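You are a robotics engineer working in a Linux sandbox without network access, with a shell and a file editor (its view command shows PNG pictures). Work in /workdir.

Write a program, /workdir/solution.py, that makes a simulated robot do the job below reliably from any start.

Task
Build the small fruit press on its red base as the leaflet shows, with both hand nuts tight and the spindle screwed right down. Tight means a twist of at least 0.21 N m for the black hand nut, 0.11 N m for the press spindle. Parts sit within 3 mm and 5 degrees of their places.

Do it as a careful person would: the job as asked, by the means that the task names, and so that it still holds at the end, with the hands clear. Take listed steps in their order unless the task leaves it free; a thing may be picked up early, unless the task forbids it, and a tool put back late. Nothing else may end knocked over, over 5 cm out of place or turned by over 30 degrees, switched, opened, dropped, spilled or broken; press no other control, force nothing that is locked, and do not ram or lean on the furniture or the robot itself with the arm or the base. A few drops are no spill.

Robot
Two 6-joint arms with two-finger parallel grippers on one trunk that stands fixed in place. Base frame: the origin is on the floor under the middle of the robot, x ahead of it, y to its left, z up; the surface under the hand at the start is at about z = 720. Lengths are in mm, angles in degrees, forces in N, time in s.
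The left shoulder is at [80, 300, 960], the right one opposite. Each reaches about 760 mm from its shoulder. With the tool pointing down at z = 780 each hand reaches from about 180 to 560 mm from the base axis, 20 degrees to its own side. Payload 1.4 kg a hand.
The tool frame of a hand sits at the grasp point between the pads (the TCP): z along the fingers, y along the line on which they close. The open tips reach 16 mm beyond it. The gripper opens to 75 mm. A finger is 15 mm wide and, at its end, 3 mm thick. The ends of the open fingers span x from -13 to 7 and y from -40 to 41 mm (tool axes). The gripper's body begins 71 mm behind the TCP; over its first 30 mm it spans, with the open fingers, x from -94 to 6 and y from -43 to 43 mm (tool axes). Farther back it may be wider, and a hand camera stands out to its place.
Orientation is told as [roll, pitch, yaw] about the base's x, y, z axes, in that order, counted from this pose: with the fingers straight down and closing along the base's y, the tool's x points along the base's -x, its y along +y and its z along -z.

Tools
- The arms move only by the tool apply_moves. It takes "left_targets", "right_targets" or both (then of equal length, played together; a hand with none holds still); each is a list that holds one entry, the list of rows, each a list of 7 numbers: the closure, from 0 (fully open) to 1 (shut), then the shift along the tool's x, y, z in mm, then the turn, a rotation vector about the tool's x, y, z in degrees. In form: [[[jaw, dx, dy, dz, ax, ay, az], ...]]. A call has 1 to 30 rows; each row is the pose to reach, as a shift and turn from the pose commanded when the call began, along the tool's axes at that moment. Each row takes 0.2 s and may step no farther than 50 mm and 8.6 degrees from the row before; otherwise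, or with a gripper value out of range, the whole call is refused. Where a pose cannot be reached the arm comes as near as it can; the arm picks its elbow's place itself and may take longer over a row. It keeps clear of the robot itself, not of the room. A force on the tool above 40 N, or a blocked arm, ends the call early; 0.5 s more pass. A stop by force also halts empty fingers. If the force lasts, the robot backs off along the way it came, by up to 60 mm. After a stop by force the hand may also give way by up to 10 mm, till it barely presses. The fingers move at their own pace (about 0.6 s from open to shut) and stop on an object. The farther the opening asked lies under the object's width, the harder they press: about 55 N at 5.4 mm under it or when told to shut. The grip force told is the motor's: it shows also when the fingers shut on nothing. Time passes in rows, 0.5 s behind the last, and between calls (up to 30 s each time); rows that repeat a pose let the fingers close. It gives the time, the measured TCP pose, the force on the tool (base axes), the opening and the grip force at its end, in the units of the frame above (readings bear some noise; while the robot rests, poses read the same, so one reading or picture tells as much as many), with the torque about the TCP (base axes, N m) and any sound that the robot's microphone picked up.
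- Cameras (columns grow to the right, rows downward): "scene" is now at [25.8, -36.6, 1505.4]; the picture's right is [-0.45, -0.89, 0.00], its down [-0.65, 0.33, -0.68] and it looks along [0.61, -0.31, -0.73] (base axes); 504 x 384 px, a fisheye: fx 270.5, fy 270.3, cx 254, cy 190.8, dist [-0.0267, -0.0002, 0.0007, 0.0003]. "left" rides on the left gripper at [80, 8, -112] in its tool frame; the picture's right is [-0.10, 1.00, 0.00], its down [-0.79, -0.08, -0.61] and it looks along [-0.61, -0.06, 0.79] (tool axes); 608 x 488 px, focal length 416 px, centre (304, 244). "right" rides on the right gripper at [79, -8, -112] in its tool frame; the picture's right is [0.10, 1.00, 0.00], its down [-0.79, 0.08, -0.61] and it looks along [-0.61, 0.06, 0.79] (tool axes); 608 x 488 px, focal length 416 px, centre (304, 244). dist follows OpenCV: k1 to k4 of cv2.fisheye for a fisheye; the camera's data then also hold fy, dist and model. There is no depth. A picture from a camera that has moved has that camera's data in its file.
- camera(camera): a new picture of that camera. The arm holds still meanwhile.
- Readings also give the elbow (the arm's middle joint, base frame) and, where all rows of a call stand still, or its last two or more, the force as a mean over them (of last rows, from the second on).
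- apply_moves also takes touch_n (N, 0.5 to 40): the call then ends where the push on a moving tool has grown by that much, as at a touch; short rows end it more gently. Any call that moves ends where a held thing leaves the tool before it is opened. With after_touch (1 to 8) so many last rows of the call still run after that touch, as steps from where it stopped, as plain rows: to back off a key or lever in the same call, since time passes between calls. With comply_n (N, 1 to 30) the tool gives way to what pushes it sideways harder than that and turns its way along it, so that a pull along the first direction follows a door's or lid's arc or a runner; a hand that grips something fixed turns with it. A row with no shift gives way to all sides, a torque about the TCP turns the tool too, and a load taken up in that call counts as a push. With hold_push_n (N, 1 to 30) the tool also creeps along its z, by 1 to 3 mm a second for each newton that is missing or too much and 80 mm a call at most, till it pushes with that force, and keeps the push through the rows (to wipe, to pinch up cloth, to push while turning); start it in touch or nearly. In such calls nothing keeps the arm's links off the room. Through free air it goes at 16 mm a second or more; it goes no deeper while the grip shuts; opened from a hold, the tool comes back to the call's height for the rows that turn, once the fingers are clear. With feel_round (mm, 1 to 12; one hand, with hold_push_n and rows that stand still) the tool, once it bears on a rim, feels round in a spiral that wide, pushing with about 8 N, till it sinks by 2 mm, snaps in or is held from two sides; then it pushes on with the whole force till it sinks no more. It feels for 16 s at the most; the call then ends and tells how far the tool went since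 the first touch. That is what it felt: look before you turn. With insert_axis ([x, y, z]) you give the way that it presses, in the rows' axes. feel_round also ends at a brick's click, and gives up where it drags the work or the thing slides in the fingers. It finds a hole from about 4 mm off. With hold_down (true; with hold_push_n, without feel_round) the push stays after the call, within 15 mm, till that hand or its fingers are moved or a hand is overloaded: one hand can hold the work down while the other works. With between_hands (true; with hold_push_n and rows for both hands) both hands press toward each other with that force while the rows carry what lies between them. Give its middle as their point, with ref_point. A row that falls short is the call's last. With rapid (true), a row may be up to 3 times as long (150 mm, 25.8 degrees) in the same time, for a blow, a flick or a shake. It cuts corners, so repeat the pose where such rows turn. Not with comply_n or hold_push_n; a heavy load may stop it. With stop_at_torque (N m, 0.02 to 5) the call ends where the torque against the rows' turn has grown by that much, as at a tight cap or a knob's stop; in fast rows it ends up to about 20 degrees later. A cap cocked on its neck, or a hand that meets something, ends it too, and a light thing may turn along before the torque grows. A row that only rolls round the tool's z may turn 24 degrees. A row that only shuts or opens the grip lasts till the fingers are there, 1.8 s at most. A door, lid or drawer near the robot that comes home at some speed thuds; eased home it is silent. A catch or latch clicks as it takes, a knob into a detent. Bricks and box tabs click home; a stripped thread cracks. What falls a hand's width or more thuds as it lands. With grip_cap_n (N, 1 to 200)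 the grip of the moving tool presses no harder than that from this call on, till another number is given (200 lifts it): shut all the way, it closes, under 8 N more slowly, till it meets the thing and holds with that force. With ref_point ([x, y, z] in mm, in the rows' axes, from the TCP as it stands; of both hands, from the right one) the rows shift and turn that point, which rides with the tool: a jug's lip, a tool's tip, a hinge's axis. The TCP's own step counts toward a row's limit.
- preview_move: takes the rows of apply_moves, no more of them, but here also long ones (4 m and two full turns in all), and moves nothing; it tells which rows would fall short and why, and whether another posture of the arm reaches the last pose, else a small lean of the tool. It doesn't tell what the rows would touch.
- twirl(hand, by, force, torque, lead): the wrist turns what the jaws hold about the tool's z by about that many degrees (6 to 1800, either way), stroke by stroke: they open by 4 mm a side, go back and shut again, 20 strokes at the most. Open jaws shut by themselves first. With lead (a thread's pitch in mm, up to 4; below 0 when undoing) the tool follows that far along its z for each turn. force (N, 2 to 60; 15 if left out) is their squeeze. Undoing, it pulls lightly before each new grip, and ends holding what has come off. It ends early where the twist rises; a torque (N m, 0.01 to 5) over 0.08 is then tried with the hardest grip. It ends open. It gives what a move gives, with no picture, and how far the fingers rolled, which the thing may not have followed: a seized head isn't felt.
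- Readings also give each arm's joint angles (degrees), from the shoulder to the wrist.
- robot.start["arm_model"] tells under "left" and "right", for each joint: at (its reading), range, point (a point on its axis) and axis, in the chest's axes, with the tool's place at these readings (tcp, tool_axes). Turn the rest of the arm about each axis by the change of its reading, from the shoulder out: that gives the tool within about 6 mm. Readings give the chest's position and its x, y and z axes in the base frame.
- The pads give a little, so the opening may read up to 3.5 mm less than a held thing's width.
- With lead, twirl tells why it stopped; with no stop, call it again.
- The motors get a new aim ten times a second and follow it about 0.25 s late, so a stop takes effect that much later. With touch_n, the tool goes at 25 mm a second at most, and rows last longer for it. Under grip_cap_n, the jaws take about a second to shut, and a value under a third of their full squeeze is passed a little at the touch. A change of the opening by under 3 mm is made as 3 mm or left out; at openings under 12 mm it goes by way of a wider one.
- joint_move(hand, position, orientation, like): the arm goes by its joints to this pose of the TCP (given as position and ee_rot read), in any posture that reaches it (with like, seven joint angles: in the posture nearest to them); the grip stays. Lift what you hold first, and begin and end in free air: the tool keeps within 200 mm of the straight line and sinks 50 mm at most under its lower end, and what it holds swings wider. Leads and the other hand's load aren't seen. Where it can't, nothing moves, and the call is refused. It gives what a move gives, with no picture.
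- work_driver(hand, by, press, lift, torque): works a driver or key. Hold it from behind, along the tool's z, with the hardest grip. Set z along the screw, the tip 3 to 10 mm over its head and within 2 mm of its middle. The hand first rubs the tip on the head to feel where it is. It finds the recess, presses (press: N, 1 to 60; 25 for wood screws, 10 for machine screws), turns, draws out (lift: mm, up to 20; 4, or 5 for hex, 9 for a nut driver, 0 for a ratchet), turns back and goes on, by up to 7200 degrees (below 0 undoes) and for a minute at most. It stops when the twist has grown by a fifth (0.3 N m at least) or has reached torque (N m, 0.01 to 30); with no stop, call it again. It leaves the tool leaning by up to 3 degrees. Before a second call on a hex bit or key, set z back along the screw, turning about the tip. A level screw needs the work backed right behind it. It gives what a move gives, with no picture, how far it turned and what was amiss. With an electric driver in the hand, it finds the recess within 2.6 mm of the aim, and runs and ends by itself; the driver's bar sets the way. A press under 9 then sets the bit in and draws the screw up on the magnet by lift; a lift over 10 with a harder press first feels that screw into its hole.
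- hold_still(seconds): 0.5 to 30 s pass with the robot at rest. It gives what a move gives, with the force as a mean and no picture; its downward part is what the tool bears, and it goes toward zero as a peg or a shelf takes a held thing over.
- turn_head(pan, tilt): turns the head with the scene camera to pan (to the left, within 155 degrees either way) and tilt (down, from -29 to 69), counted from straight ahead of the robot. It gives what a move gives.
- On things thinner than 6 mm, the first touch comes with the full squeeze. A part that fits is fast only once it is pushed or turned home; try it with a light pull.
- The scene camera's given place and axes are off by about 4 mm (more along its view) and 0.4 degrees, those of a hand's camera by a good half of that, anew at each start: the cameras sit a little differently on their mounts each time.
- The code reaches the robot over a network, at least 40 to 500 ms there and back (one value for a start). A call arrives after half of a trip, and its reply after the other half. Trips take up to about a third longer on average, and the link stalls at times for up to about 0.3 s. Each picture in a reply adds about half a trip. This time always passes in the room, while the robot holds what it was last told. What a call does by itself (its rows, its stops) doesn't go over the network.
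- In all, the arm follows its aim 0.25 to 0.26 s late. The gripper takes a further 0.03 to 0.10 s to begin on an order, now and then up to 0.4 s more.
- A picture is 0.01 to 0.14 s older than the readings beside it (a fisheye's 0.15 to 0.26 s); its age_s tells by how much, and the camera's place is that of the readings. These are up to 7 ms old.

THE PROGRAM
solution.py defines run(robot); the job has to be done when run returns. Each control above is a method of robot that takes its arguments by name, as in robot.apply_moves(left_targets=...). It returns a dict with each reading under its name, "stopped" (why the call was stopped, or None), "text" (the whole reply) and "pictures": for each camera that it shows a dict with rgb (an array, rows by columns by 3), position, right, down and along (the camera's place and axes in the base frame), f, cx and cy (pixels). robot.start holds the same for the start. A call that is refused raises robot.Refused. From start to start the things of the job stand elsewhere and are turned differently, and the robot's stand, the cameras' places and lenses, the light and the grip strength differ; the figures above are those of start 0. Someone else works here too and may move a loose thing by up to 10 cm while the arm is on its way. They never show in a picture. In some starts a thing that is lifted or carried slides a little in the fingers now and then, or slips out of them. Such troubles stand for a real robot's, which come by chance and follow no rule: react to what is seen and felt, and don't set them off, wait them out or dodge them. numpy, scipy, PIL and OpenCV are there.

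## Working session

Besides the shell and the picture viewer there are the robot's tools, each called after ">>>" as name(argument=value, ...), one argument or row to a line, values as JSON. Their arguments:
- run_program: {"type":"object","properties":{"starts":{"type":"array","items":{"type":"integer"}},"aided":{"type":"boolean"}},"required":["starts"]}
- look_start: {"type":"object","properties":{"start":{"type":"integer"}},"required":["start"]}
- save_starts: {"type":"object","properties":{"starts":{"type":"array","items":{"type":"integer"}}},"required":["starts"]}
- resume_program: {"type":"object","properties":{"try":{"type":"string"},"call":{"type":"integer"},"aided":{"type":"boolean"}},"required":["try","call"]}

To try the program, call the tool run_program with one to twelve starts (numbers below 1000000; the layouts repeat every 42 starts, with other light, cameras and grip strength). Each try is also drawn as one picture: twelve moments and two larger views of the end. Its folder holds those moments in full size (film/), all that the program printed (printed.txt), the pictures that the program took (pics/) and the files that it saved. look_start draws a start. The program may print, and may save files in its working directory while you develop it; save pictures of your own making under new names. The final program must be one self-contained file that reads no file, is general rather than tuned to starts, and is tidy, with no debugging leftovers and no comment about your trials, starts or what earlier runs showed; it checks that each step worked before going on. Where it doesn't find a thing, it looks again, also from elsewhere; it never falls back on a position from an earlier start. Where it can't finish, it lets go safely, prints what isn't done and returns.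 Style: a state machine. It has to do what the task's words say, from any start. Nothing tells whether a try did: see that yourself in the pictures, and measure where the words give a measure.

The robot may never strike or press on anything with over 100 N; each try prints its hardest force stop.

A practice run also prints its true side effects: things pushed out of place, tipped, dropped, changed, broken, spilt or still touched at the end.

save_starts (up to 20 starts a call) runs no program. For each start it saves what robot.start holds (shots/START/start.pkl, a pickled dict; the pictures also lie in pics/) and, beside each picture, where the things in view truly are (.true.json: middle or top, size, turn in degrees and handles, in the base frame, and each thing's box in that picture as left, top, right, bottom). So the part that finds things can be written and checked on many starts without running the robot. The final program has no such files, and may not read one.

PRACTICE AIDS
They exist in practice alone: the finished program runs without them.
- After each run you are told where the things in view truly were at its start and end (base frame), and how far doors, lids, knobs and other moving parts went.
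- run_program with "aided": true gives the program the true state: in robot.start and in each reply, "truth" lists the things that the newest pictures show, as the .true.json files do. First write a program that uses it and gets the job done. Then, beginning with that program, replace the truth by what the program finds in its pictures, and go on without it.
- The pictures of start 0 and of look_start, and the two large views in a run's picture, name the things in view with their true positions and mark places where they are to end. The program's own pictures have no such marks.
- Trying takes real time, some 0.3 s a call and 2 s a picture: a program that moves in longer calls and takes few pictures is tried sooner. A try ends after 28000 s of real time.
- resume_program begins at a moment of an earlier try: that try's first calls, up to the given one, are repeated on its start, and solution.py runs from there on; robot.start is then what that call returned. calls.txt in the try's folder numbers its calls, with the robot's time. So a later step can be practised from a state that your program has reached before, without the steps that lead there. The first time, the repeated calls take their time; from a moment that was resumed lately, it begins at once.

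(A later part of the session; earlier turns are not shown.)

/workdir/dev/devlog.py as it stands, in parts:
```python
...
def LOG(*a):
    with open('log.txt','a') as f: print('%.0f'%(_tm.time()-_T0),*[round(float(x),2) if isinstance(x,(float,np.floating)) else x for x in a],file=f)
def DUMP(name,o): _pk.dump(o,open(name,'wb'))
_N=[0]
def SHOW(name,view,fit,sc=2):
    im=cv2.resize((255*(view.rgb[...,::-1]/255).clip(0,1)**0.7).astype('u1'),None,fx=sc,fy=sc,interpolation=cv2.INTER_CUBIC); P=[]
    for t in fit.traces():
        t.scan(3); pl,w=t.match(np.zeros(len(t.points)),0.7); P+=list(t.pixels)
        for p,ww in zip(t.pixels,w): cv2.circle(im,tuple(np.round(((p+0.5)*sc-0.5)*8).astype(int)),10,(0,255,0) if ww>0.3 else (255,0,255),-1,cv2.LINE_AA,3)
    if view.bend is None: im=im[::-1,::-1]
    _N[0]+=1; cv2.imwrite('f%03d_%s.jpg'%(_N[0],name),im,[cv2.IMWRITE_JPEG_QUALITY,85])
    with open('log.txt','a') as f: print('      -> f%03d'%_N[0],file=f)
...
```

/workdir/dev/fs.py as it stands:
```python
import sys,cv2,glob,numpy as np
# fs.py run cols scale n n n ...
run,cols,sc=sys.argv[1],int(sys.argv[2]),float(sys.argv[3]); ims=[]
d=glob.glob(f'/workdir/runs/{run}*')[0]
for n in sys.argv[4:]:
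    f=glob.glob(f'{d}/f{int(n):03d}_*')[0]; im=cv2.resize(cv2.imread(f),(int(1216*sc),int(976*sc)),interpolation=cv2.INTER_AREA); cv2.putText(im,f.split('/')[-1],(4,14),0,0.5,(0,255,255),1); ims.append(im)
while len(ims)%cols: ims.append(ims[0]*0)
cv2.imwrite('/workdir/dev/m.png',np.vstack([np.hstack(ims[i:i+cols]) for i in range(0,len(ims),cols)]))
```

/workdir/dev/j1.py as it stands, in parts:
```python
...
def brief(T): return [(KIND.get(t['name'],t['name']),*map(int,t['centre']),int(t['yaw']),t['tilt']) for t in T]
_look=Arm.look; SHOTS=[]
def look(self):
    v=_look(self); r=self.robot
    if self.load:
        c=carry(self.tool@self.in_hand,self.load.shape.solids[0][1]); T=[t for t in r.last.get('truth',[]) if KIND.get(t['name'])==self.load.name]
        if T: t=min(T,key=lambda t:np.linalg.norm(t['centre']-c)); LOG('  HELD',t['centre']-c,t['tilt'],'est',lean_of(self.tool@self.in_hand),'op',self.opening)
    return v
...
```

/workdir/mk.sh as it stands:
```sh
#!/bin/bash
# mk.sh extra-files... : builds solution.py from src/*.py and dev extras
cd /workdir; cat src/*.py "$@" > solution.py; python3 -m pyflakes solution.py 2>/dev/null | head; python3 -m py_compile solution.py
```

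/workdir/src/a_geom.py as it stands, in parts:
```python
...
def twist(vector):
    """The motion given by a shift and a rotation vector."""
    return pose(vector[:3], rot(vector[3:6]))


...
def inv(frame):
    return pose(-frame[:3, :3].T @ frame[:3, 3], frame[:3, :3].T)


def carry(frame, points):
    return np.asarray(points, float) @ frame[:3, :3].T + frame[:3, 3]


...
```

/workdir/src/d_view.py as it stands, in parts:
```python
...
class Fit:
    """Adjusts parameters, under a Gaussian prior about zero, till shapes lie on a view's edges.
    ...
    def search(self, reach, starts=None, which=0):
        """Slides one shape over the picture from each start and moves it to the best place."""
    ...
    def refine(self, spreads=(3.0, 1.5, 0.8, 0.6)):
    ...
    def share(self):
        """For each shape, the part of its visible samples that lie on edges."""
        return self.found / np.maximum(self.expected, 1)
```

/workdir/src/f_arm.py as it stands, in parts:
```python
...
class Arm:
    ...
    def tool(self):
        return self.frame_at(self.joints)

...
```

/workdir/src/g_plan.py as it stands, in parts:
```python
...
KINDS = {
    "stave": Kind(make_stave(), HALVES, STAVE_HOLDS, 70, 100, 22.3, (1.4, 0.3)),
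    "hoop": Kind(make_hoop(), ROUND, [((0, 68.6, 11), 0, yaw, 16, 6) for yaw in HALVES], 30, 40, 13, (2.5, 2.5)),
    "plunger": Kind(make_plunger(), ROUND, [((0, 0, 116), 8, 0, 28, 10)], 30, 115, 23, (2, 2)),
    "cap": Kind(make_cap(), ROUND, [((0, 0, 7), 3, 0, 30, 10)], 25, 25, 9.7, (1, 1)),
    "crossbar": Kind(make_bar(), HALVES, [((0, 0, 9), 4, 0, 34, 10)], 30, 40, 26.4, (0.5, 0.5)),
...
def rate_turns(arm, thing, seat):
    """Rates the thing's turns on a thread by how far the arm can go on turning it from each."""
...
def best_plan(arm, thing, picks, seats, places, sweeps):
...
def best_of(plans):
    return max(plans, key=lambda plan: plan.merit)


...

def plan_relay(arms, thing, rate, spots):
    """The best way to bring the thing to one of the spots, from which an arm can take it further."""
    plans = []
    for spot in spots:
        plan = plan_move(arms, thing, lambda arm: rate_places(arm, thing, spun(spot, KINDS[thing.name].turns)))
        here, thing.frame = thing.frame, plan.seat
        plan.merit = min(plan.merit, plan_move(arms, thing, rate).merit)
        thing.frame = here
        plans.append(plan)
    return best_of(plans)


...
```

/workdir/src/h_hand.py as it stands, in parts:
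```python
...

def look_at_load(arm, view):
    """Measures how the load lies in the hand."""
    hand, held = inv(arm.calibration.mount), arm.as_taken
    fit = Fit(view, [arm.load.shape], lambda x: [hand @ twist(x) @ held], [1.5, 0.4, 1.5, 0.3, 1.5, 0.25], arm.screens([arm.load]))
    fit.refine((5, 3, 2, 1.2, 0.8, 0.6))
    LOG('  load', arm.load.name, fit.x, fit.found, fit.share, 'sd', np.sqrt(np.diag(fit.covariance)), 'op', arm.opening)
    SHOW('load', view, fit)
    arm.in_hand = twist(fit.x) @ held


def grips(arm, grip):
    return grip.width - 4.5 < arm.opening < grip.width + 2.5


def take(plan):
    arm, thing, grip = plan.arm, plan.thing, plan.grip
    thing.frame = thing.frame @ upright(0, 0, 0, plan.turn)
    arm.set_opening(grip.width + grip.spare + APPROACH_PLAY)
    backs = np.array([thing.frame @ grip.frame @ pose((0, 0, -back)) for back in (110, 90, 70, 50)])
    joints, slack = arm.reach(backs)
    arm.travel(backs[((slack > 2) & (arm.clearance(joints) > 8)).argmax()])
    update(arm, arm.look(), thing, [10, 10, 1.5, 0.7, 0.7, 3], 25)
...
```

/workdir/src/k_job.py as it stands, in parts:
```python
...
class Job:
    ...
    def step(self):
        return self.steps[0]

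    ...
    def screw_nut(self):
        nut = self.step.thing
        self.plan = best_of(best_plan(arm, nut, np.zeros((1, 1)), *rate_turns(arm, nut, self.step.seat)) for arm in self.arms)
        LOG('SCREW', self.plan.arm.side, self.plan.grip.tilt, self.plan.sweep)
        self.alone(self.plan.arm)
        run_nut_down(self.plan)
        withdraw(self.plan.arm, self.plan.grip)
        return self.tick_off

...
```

```bash
cd /workdir; for s in 2 3; do echo "== $s"; grep -E "HELD" runs/029_start$s/log.txt | cut -c1-100 | awk 'NR%2==1'; done; tail -3 runs/029_start2/log.txt
```

```text
== 2
176   HELD [  0.33   1.01 -24.66] 4 est 0.42 op 30.0
198   HELD [ -1.12   1.16 -25.06] 5 est 1.14 op 30.0
268   HELD [ -1.46   3.4  -15.19] 0 est 1.03 op 30.0
329   HELD [  1.45  -0.32 -15.95] 0 est 0.16 op 30.0
391   HELD [  0.03   3.31 -13.83] 0 est 0.7 op 30.0
455   HELD [ -1.05   0.4  -30.2 ] 3 est 0.6 op 30.0
481   HELD [ -1.42   1.84 -30.49] 1 est 0.63 op 30.0
522   HELD [ -1.08   1.65 -29.88] 1 est 0.53 op 30.0
564   HELD [ -1.28   2.15 -29.81] 1 est 0.91 op 30.0
606   HELD [ -0.89   2.15 -29.42] 1 est 0.73 op 30.0
647   HELD [ -2.07   1.23 -29.78] 2 est 0.76 op 30.0
691   HELD [  0.46   2.62 -28.83] 1 est 0.38 op 30.0
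751   HELD [ -1.16   1.07 -16.28] 2 est 0.13 op 29.6
809   HELD [ -0.8    0.84 -15.17] 0 est 0.4 op 30.0
869   HELD [  0.41   1.49 -15.6 ] 0 est 0.19 op 11.2
926   HELD [  0.85   0.73 -15.05] 1 est 0.37 op 30.0
949   HELD [  1.65   0.52 -16.4 ] 1 est 0.09 op 30.0
1006   HELD [  2.65  -2.59 -15.42] 1 est 0.41 op 11.2
1066   HELD [-11.76 -64.74  -9.  ] 1 est 0.92 op 15.6
1124   HELD [-1.61 -0.51 59.24] 1 est 0.69 op 26.8
1176   HELD [-1.23  1.17 -0.19] 0 est 0.04 op 28.4
1220   HELD [ 0.72  1.   -2.39] 2 est 1.26 op 34.0
1283   HELD [-0.82 -0.75 -5.33] 1 est 0.79 op 29.2
== 3
170   HELD [  1.     2.55 -12.36] 1 est 0.68 op 30.0
189   HELD [ -0.32  -0.04 -15.44] 0 est 0.51 op 30.0
247   HELD [ -1.12   0.15 -14.29] 1 est 0.21 op 30.0
306   HELD [  1.03   0.26 -15.81] 0 est 0.08 op 11.1
361   HELD [  0.01   1.04 -15.54] 0 est 0.11 op 30.0
425   HELD [ -0.28   0.92 -14.88] 0 est 0.67 op 30.0
488   HELD [ -0.25   1.85 -13.86] 0 est 0.07 op 30.0
538   HELD [ -0.09   1.22 -15.36] 0 est 0.32 op 30.0
599   HELD [  1.32   3.29 -19.37] 1 est 0.59 op 11.1
654   HELD [  0.49   0.17 -14.44] 1 est 0.63 op 30.0
674   HELD [  0.49   0.05 -15.17] 1 est 0.54 op 30.0
726   HELD [  0.59  -0.55 -15.82] 0 est 0.2 op 11.1
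794   HELD [-11.94 -66.67  -9.52] 0 est 0.22 op 14.3
855   HELD [ 1.92  3.18 59.72] 1 est 0.77 op 27.0
915   HELD [ 0.45  0.9  -0.06] 0 est 0.07 op 28.9
974   HELD [-0.27  1.45 -0.66] 1 est 1.68 op 34.0
1049   HELD [ 0.14  0.05 -4.16] 1 est 0.76 op 30.5
1293   landed [0. 0.] [-1.24 -0.2   8.23 -0.32  0.27 -0.92] [ 2.2 -2.9  3.3]
1305   turned 7.47 pulled [   1.18    0.61    7.97   -0.74    0.25 -141.  ] [-13.7   2.2  -8.2]
1311 STATE screw_nut t 984.7 call 512
```

```bash
cd /workdir; ls runs/029_start2/pics | head -5; ls runs/029_start2/pics | wc -l; du -sh runs/029_start2; df -h . | tail -1; awk '$1>=150 && $1<=240 || $1>=440 && $1<=485 || /->/' runs/029_start2/log.txt | awk '/MOVE/{c++} c==1' | cut -c1-170 | head -48
```

```text
000_left.json
000_left.png
000_right.json
000_right.png
000_scene.json
238
71M	runs/029_start2
/dev/vda        252G  2.3G   79G   3% /
151 MOVE stave right 13.1 31 25 [ 523. -233.  728.] [527.26 -21.03 745.8 ] 0.0
151 STATE fetch t 146.2 call 65
154   route 2 4.33 [45.   22.99]
158   fit stave [ 0.4  -3.73 -0.2  -0.16 -0.08  0.06] [39] [0.91]
      -> f001
160   fit stave [ 0.95  0.32 -0.46  0.    0.1  -0.07] [38] [1.]
      -> f002
163   grasp err [-0.57 -0.23 -0.64 -0.02 -0.11  0.01]
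165   opening 30.0
170   lifted [ 522.08 -236.14  892.55] 30.0 [-0.3  0.3 -1.1]
170 STATE bring t 164.0 call 74
170   route 3 7.94 [27.74 31.55]
176   HELD [  0.33   1.01 -24.66] 4 est 0.42 op 30.0
176   load stave [ 0.5   0.1  -0.63  0.03 -1.   -0.01] [38] [0.66] sd [0.55 0.17 0.65 0.21 0.53 0.24] op 30.0
      -> f003
177   base right [-1.08  1.2   0.68 -0.11  0.01  0.06] [122] [0.83]
177   hover 55.3 [ 2.31  2.19 58.42  0.39 -1.32 -0.27]
183   HELD [ -2.38   0.07 -26.33] 3 est 0.54 op 30.0
183   load stave [ 0.05  0.05 -0.82  0.   -0.41 -0.01] [35] [0.6] sd [0.58 0.17 0.69 0.22 0.5  0.24] op 30.0
      -> f004
183   base right [ 0.76  0.24  0.15  0.31  0.06 -0.1 ] [165] [0.82]
183   hover 35.3 [-3.99  2.69 33.49  0.21  1.37  0.16]
183 STATE fit t 171.7 call 80
188   start [-2.14 -1.21 32.53 -2.53  0.31  0.04]
194   rock 0 [-1.83  0.12 29.75 -0.09 -0.47 -0.08] [-2.2 -1.5 12.4]
198   HELD [ -1.12   1.16 -25.06] 5 est 1.14 op 30.0
198   load stave [ 1.75  0.11  1.01  0.07 -1.23 -0.  ] [45] [0.75] sd [0.48 0.15 0.63 0.21 0.38 0.23] op 30.0
      -> f005
203   start [ 5.16 -0.23 32.15  2.4  -0.84 -0.06]
209   rock 1 [ 5.33 -1.06 29.28 -0.24 -2.08 -0.14] [-7.  -3.9  7.5]
213   HELD [ -0.56   0.98 -22.41] 3 est 0.65 op 30.0
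213   load stave [ 1.75  0.07  0.8   0.11 -1.   -0.04] [44] [0.73] sd [0.49 0.16 0.65 0.21 0.44 0.24] op 30.0
      -> f006
219   start [-3.27 -2.2  25.07 -2.76  0.71 -0.04]
226   rock 2 [-2.38 -1.15 11.72 -0.64  0.14  0.09] [2.  0.6 3. ]
230   pressed [-2.05 -1.12 10.15 -0.64 -0.16  0.09] [ 1.3 -0.1  7.7]
234 STATE check t 205.6 call 99
235   base right [ 0.65 -0.58  0.2  -0.04 -0.02 -0.01] [215] [0.87]
236   fit stave [-0.24 -0.03 -0.04  0.01  0.44 -0.09] [59] [0.98]
      -> f007
236 CHECK stave [-0.24 -0.03 -0.04  0.01  0.44 -0.09] [59] [0.98]
236 STATE tick_off t 205.6 call 100
236 CHECKPOINT s16 call 100 t 205.6
236 STATE choose t 205.6 call 100
```

```bash
cd /workdir; grep -A1 -E "load stave" runs/029_start2/log.txt | paste - - - | cut -c1-75,140-190 | sed -n 11,16p; python3 dev/fs.py 029_start2 3 0.45 3 5 28 29 13 33
```

```text
455   load stave [ 0.15  0.14 -0.14  0.14 -0.25 -0.04] [33] [0.57] sd [0.54
461   load stave [-0.15  0.01  0.33  0.07  0.12 -0.01] [32] [0.55] sd [0.55
481   load stave [ 1.26  0.36  1.1  -0.16  2.11  0.06] [38] [0.66] sd [0.54
500   load stave [ 0.94 -0.2  -0.1   0.01  2.2  -0.03] [36] [0.62] sd [0.59
522   load stave [ 0.56  0.33 -1.21 -0.21  1.72  0.08] [33] [0.57] sd [0.55
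542   load stave [ 0.56  0.09 -0.9   0.25  1.41 -0.08] [32] [0.55] sd [0.56
```

View /workdir/dev/m.png

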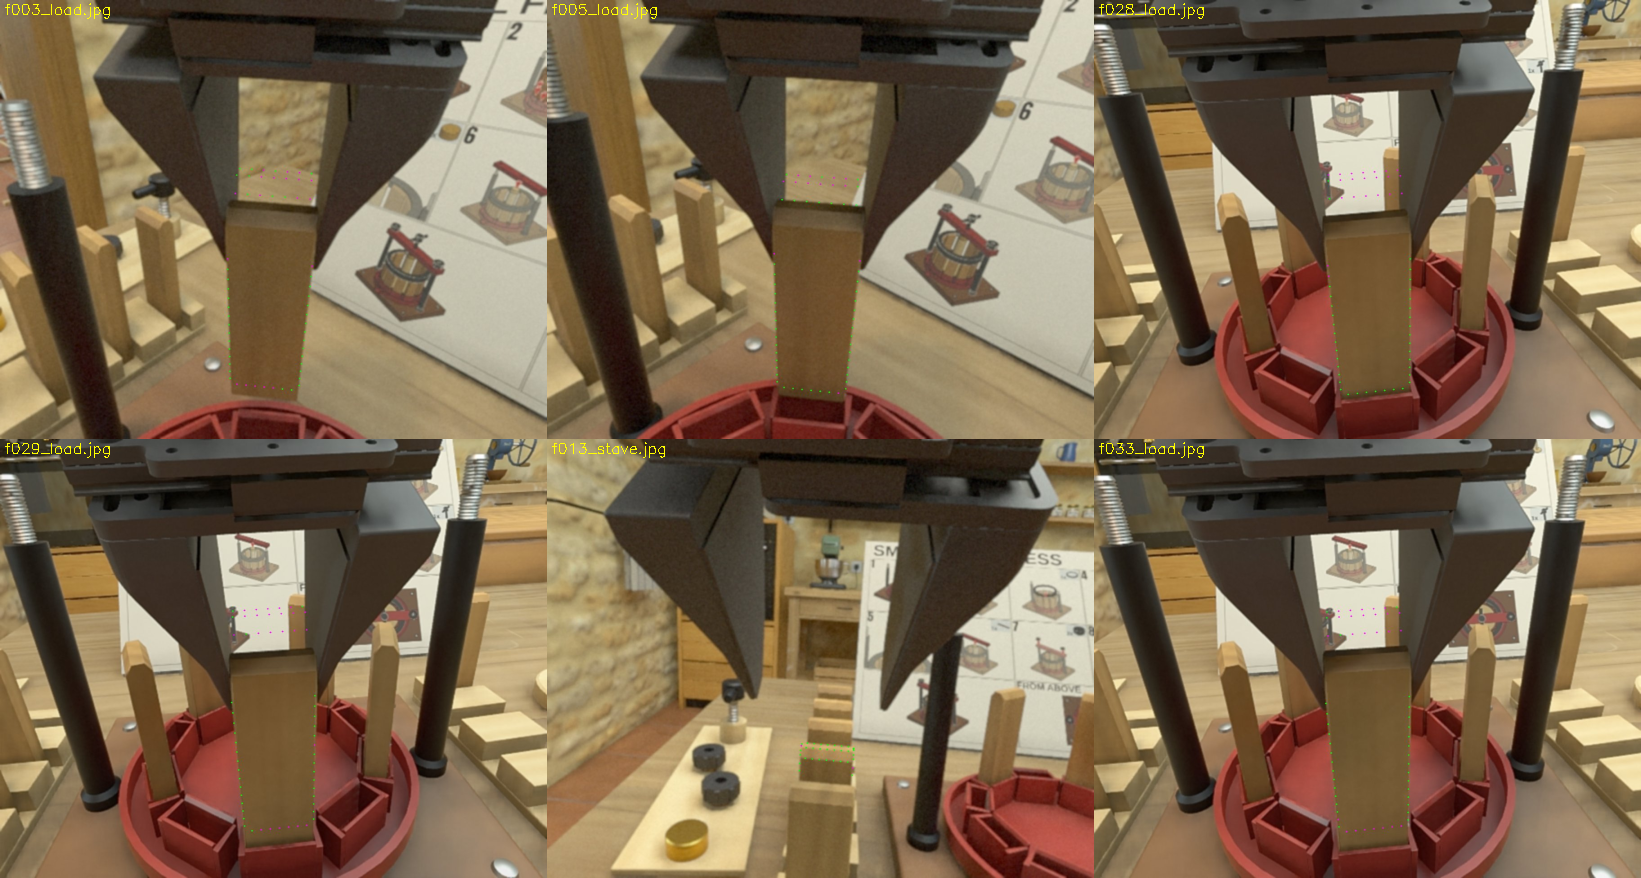

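```bash
cd /workdir; for s in 2 3; do ls -l --time-style=full-iso runs/029_start$s/{solution.py,cal.pkl,s16.pkl,s3.pkl,log.txt,film.png} | awk '{print $7,$9}'; done; ls -l --time-style=full-iso runs/007*/log.txt | awk '{print $7,$9}'; tail -qn1 runs/007*/log.txt | cut -c1-40; nproc; cat runs/029_start2/calls.txt | awk '{print $4}' | sort | uniq -c; grep -E "STATE" runs/029_start3/log.txt | awk '{d=$1-p; s=$5-q; if(n) {W[n]+=d; S[n]+=s; C[n]+=$7-c}; n=$3; p=$1; q=$5; c=$7} END{for(k in W) print k,W[k],S[k],C[k]}'
```

```text
03:25:07.628668785 runs/029_start2/cal.pkl
00:00:00.000000000 runs/029_start2/film.png
03:44:30.028704725 runs/029_start2/log.txt
03:26:34.512671471 runs/029_start2/s16.pkl
03:43:33.556702979 runs/029_start2/s3.pkl
03:22:38.062357440 runs/029_start2/solution.py
03:25:02.416668624 runs/029_start3/cal.pkl
00:00:00.000000000 runs/029_start3/film.png
03:40:37.876697547 runs/029_start3/log.txt
03:26:06.441197255 runs/029_start3/s16.pkl
03:39:34.908816537 runs/029_start3/s3.pkl
03:22:38.061191071 runs/029_start3/solution.py
2
    395 apply_moves
    116 camera
      1 turn_head
check 17 0 14
fit 303 210.2 111
choose 17 0 0
start 144 140 65
bring 286 163 90
fetch 312 295.8 146
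tick_off 0 0 0ls: cannot access 'runs/007*/log.txt': No such file or directory
tail: cannot open 'runs/007*/log.txt' for reading: No such file or directory
```

```bash
cd /workdir
python3 - <<'E'
p='src/k_job.py'; s=open(p).read()
s=s.replace('''        self.plan = best_of(best_plan(arm, nut, np.zeros((1, 1)), *rate_turns(arm, nut, self.step.seat)) for arm in self.arms)
''','''        self.plan = plan_strokes(self.arms, nut, self.step.seat)
''')
open(p,'w').write(s)
p='src/g_plan.py'; s=open(p).read()
s=s.replace('''def plan_relay''','''def plan_strokes(arms, thing, seat):
    """The best way for one of the arms to go on turning a thing that is on its thread."""
    free = np.zeros((1, len(KINDS[thing.name].grips)))
    return best_of(best_plan(arm, thing, free, *rate_turns(arm, thing, seat)) for arm in arms)


def plan_relay''')
open(p,'w').write(s)
p='src/h_hand.py'; s=open(p).read()
a=s.index('def look_at_load'); b=s.index('def grips')
s=s[:a]+'''def look_at_load(arm, view):
    """Measures how the load lies in the hand, where it may have slid down and tipped."""
    hand, screens = inv(arm.calibration.mount), arm.screens([arm.load])

    def about(held, sigma):
        return Fit(view, [arm.load.shape], lambda x: [hand @ twist(x) @ held], sigma, screens)

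    fit = about(arm.as_taken, [1.5, 0.4, 1.5, 0.3, 1.5, 0.25]).refine((5, 3, 2, 1.2, 0.8, 0.6))
    wide = about(arm.as_taken, [8, 0.4, 15, 0.3, 6, 0.25])
    wide.search(2, [(*(-down * arm.as_taken[:3, 2]), 0, tip, 0) for down in range(-8, 25, 2) for tip in range(-9, 10, 3)])
    slid = about(twist(wide.x) @ arm.as_taken, [2.5, 0.4, 2.5, 0.3, 3, 0.25]).refine((3, 2, 1.2, 0.8, 0.6))
    LOG('  load', arm.load.name, fit.x, fit.found, fit.share, 'wide', wide.x + slid.x, slid.found, slid.share, 'op', arm.opening)
    if slid.found[0] > fit.found[0] + 4 and slid.share[0] > fit.share[0] + 0.08:
        arm.in_hand = arm.as_taken = inv(hand) @ slid.scene(slid.x)[0]
        LOG('SLID'); SHOW('load', view, slid)
    else:
        arm.in_hand = twist(fit.x) @ arm.as_taken
        SHOW('load', view, fit)


'''+s[b:]
open(p,'w').write(s)
p='dev/j1.py'; s=open(p).read()
s=s.replace('''    if self.load:
        c=carry(self.tool@self.in_hand,self.load.shape.solids[0][1])''','''    LOOKS.append(dict(n=r.n,side=self.side,tool=self.tool,mount=self.calibration.mount,opening=self.opening,load=self.load and self.load.name,as_taken=self.load and self.as_taken,truth=r.last.get('truth',[]),things=[(t.name,t.frame,t.built,t is self.load) for t in self.room.things],f=_N[0]+1,joints=self.joints))
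    if len(LOOKS)%5==0 or self.load: DUMP('looks.pkl',LOOKS)
    if self.load:
        c=carry(self.tool@self.in_hand,Z*{'stave':50,'hoop':10,'plunger':69.5,'cap':7,'crossbar':9,'nut':10,'spindle':37}[self.load.name])''')
s=s.replace("SHOTS=[]","SHOTS=[]; LOOKS=[]")
open(p,'w').write(s)
E
ls runs/029_start2/pics | sed -n 7,14p; head -12 runs/029_start2/calls.txt; ./mk.sh dev/devlog.py dev/j1.py
```

```text
005_scene.json
005_scene.png
007_left.json
007_left.png
010_left.json
010_left.png
012_left.json
012_left.png
1 1.3 s turn_head
2 4.2 s apply_moves
3 7.6 s apply_moves
4 7.8 s camera
5 12.2 s apply_moves
6 12.5 s camera
7 15.9 s apply_moves
8 16.1 s camera
9 20.5 s apply_moves
10 20.8 s camera
11 23.7 s apply_moves
12 23.9 s camera
```

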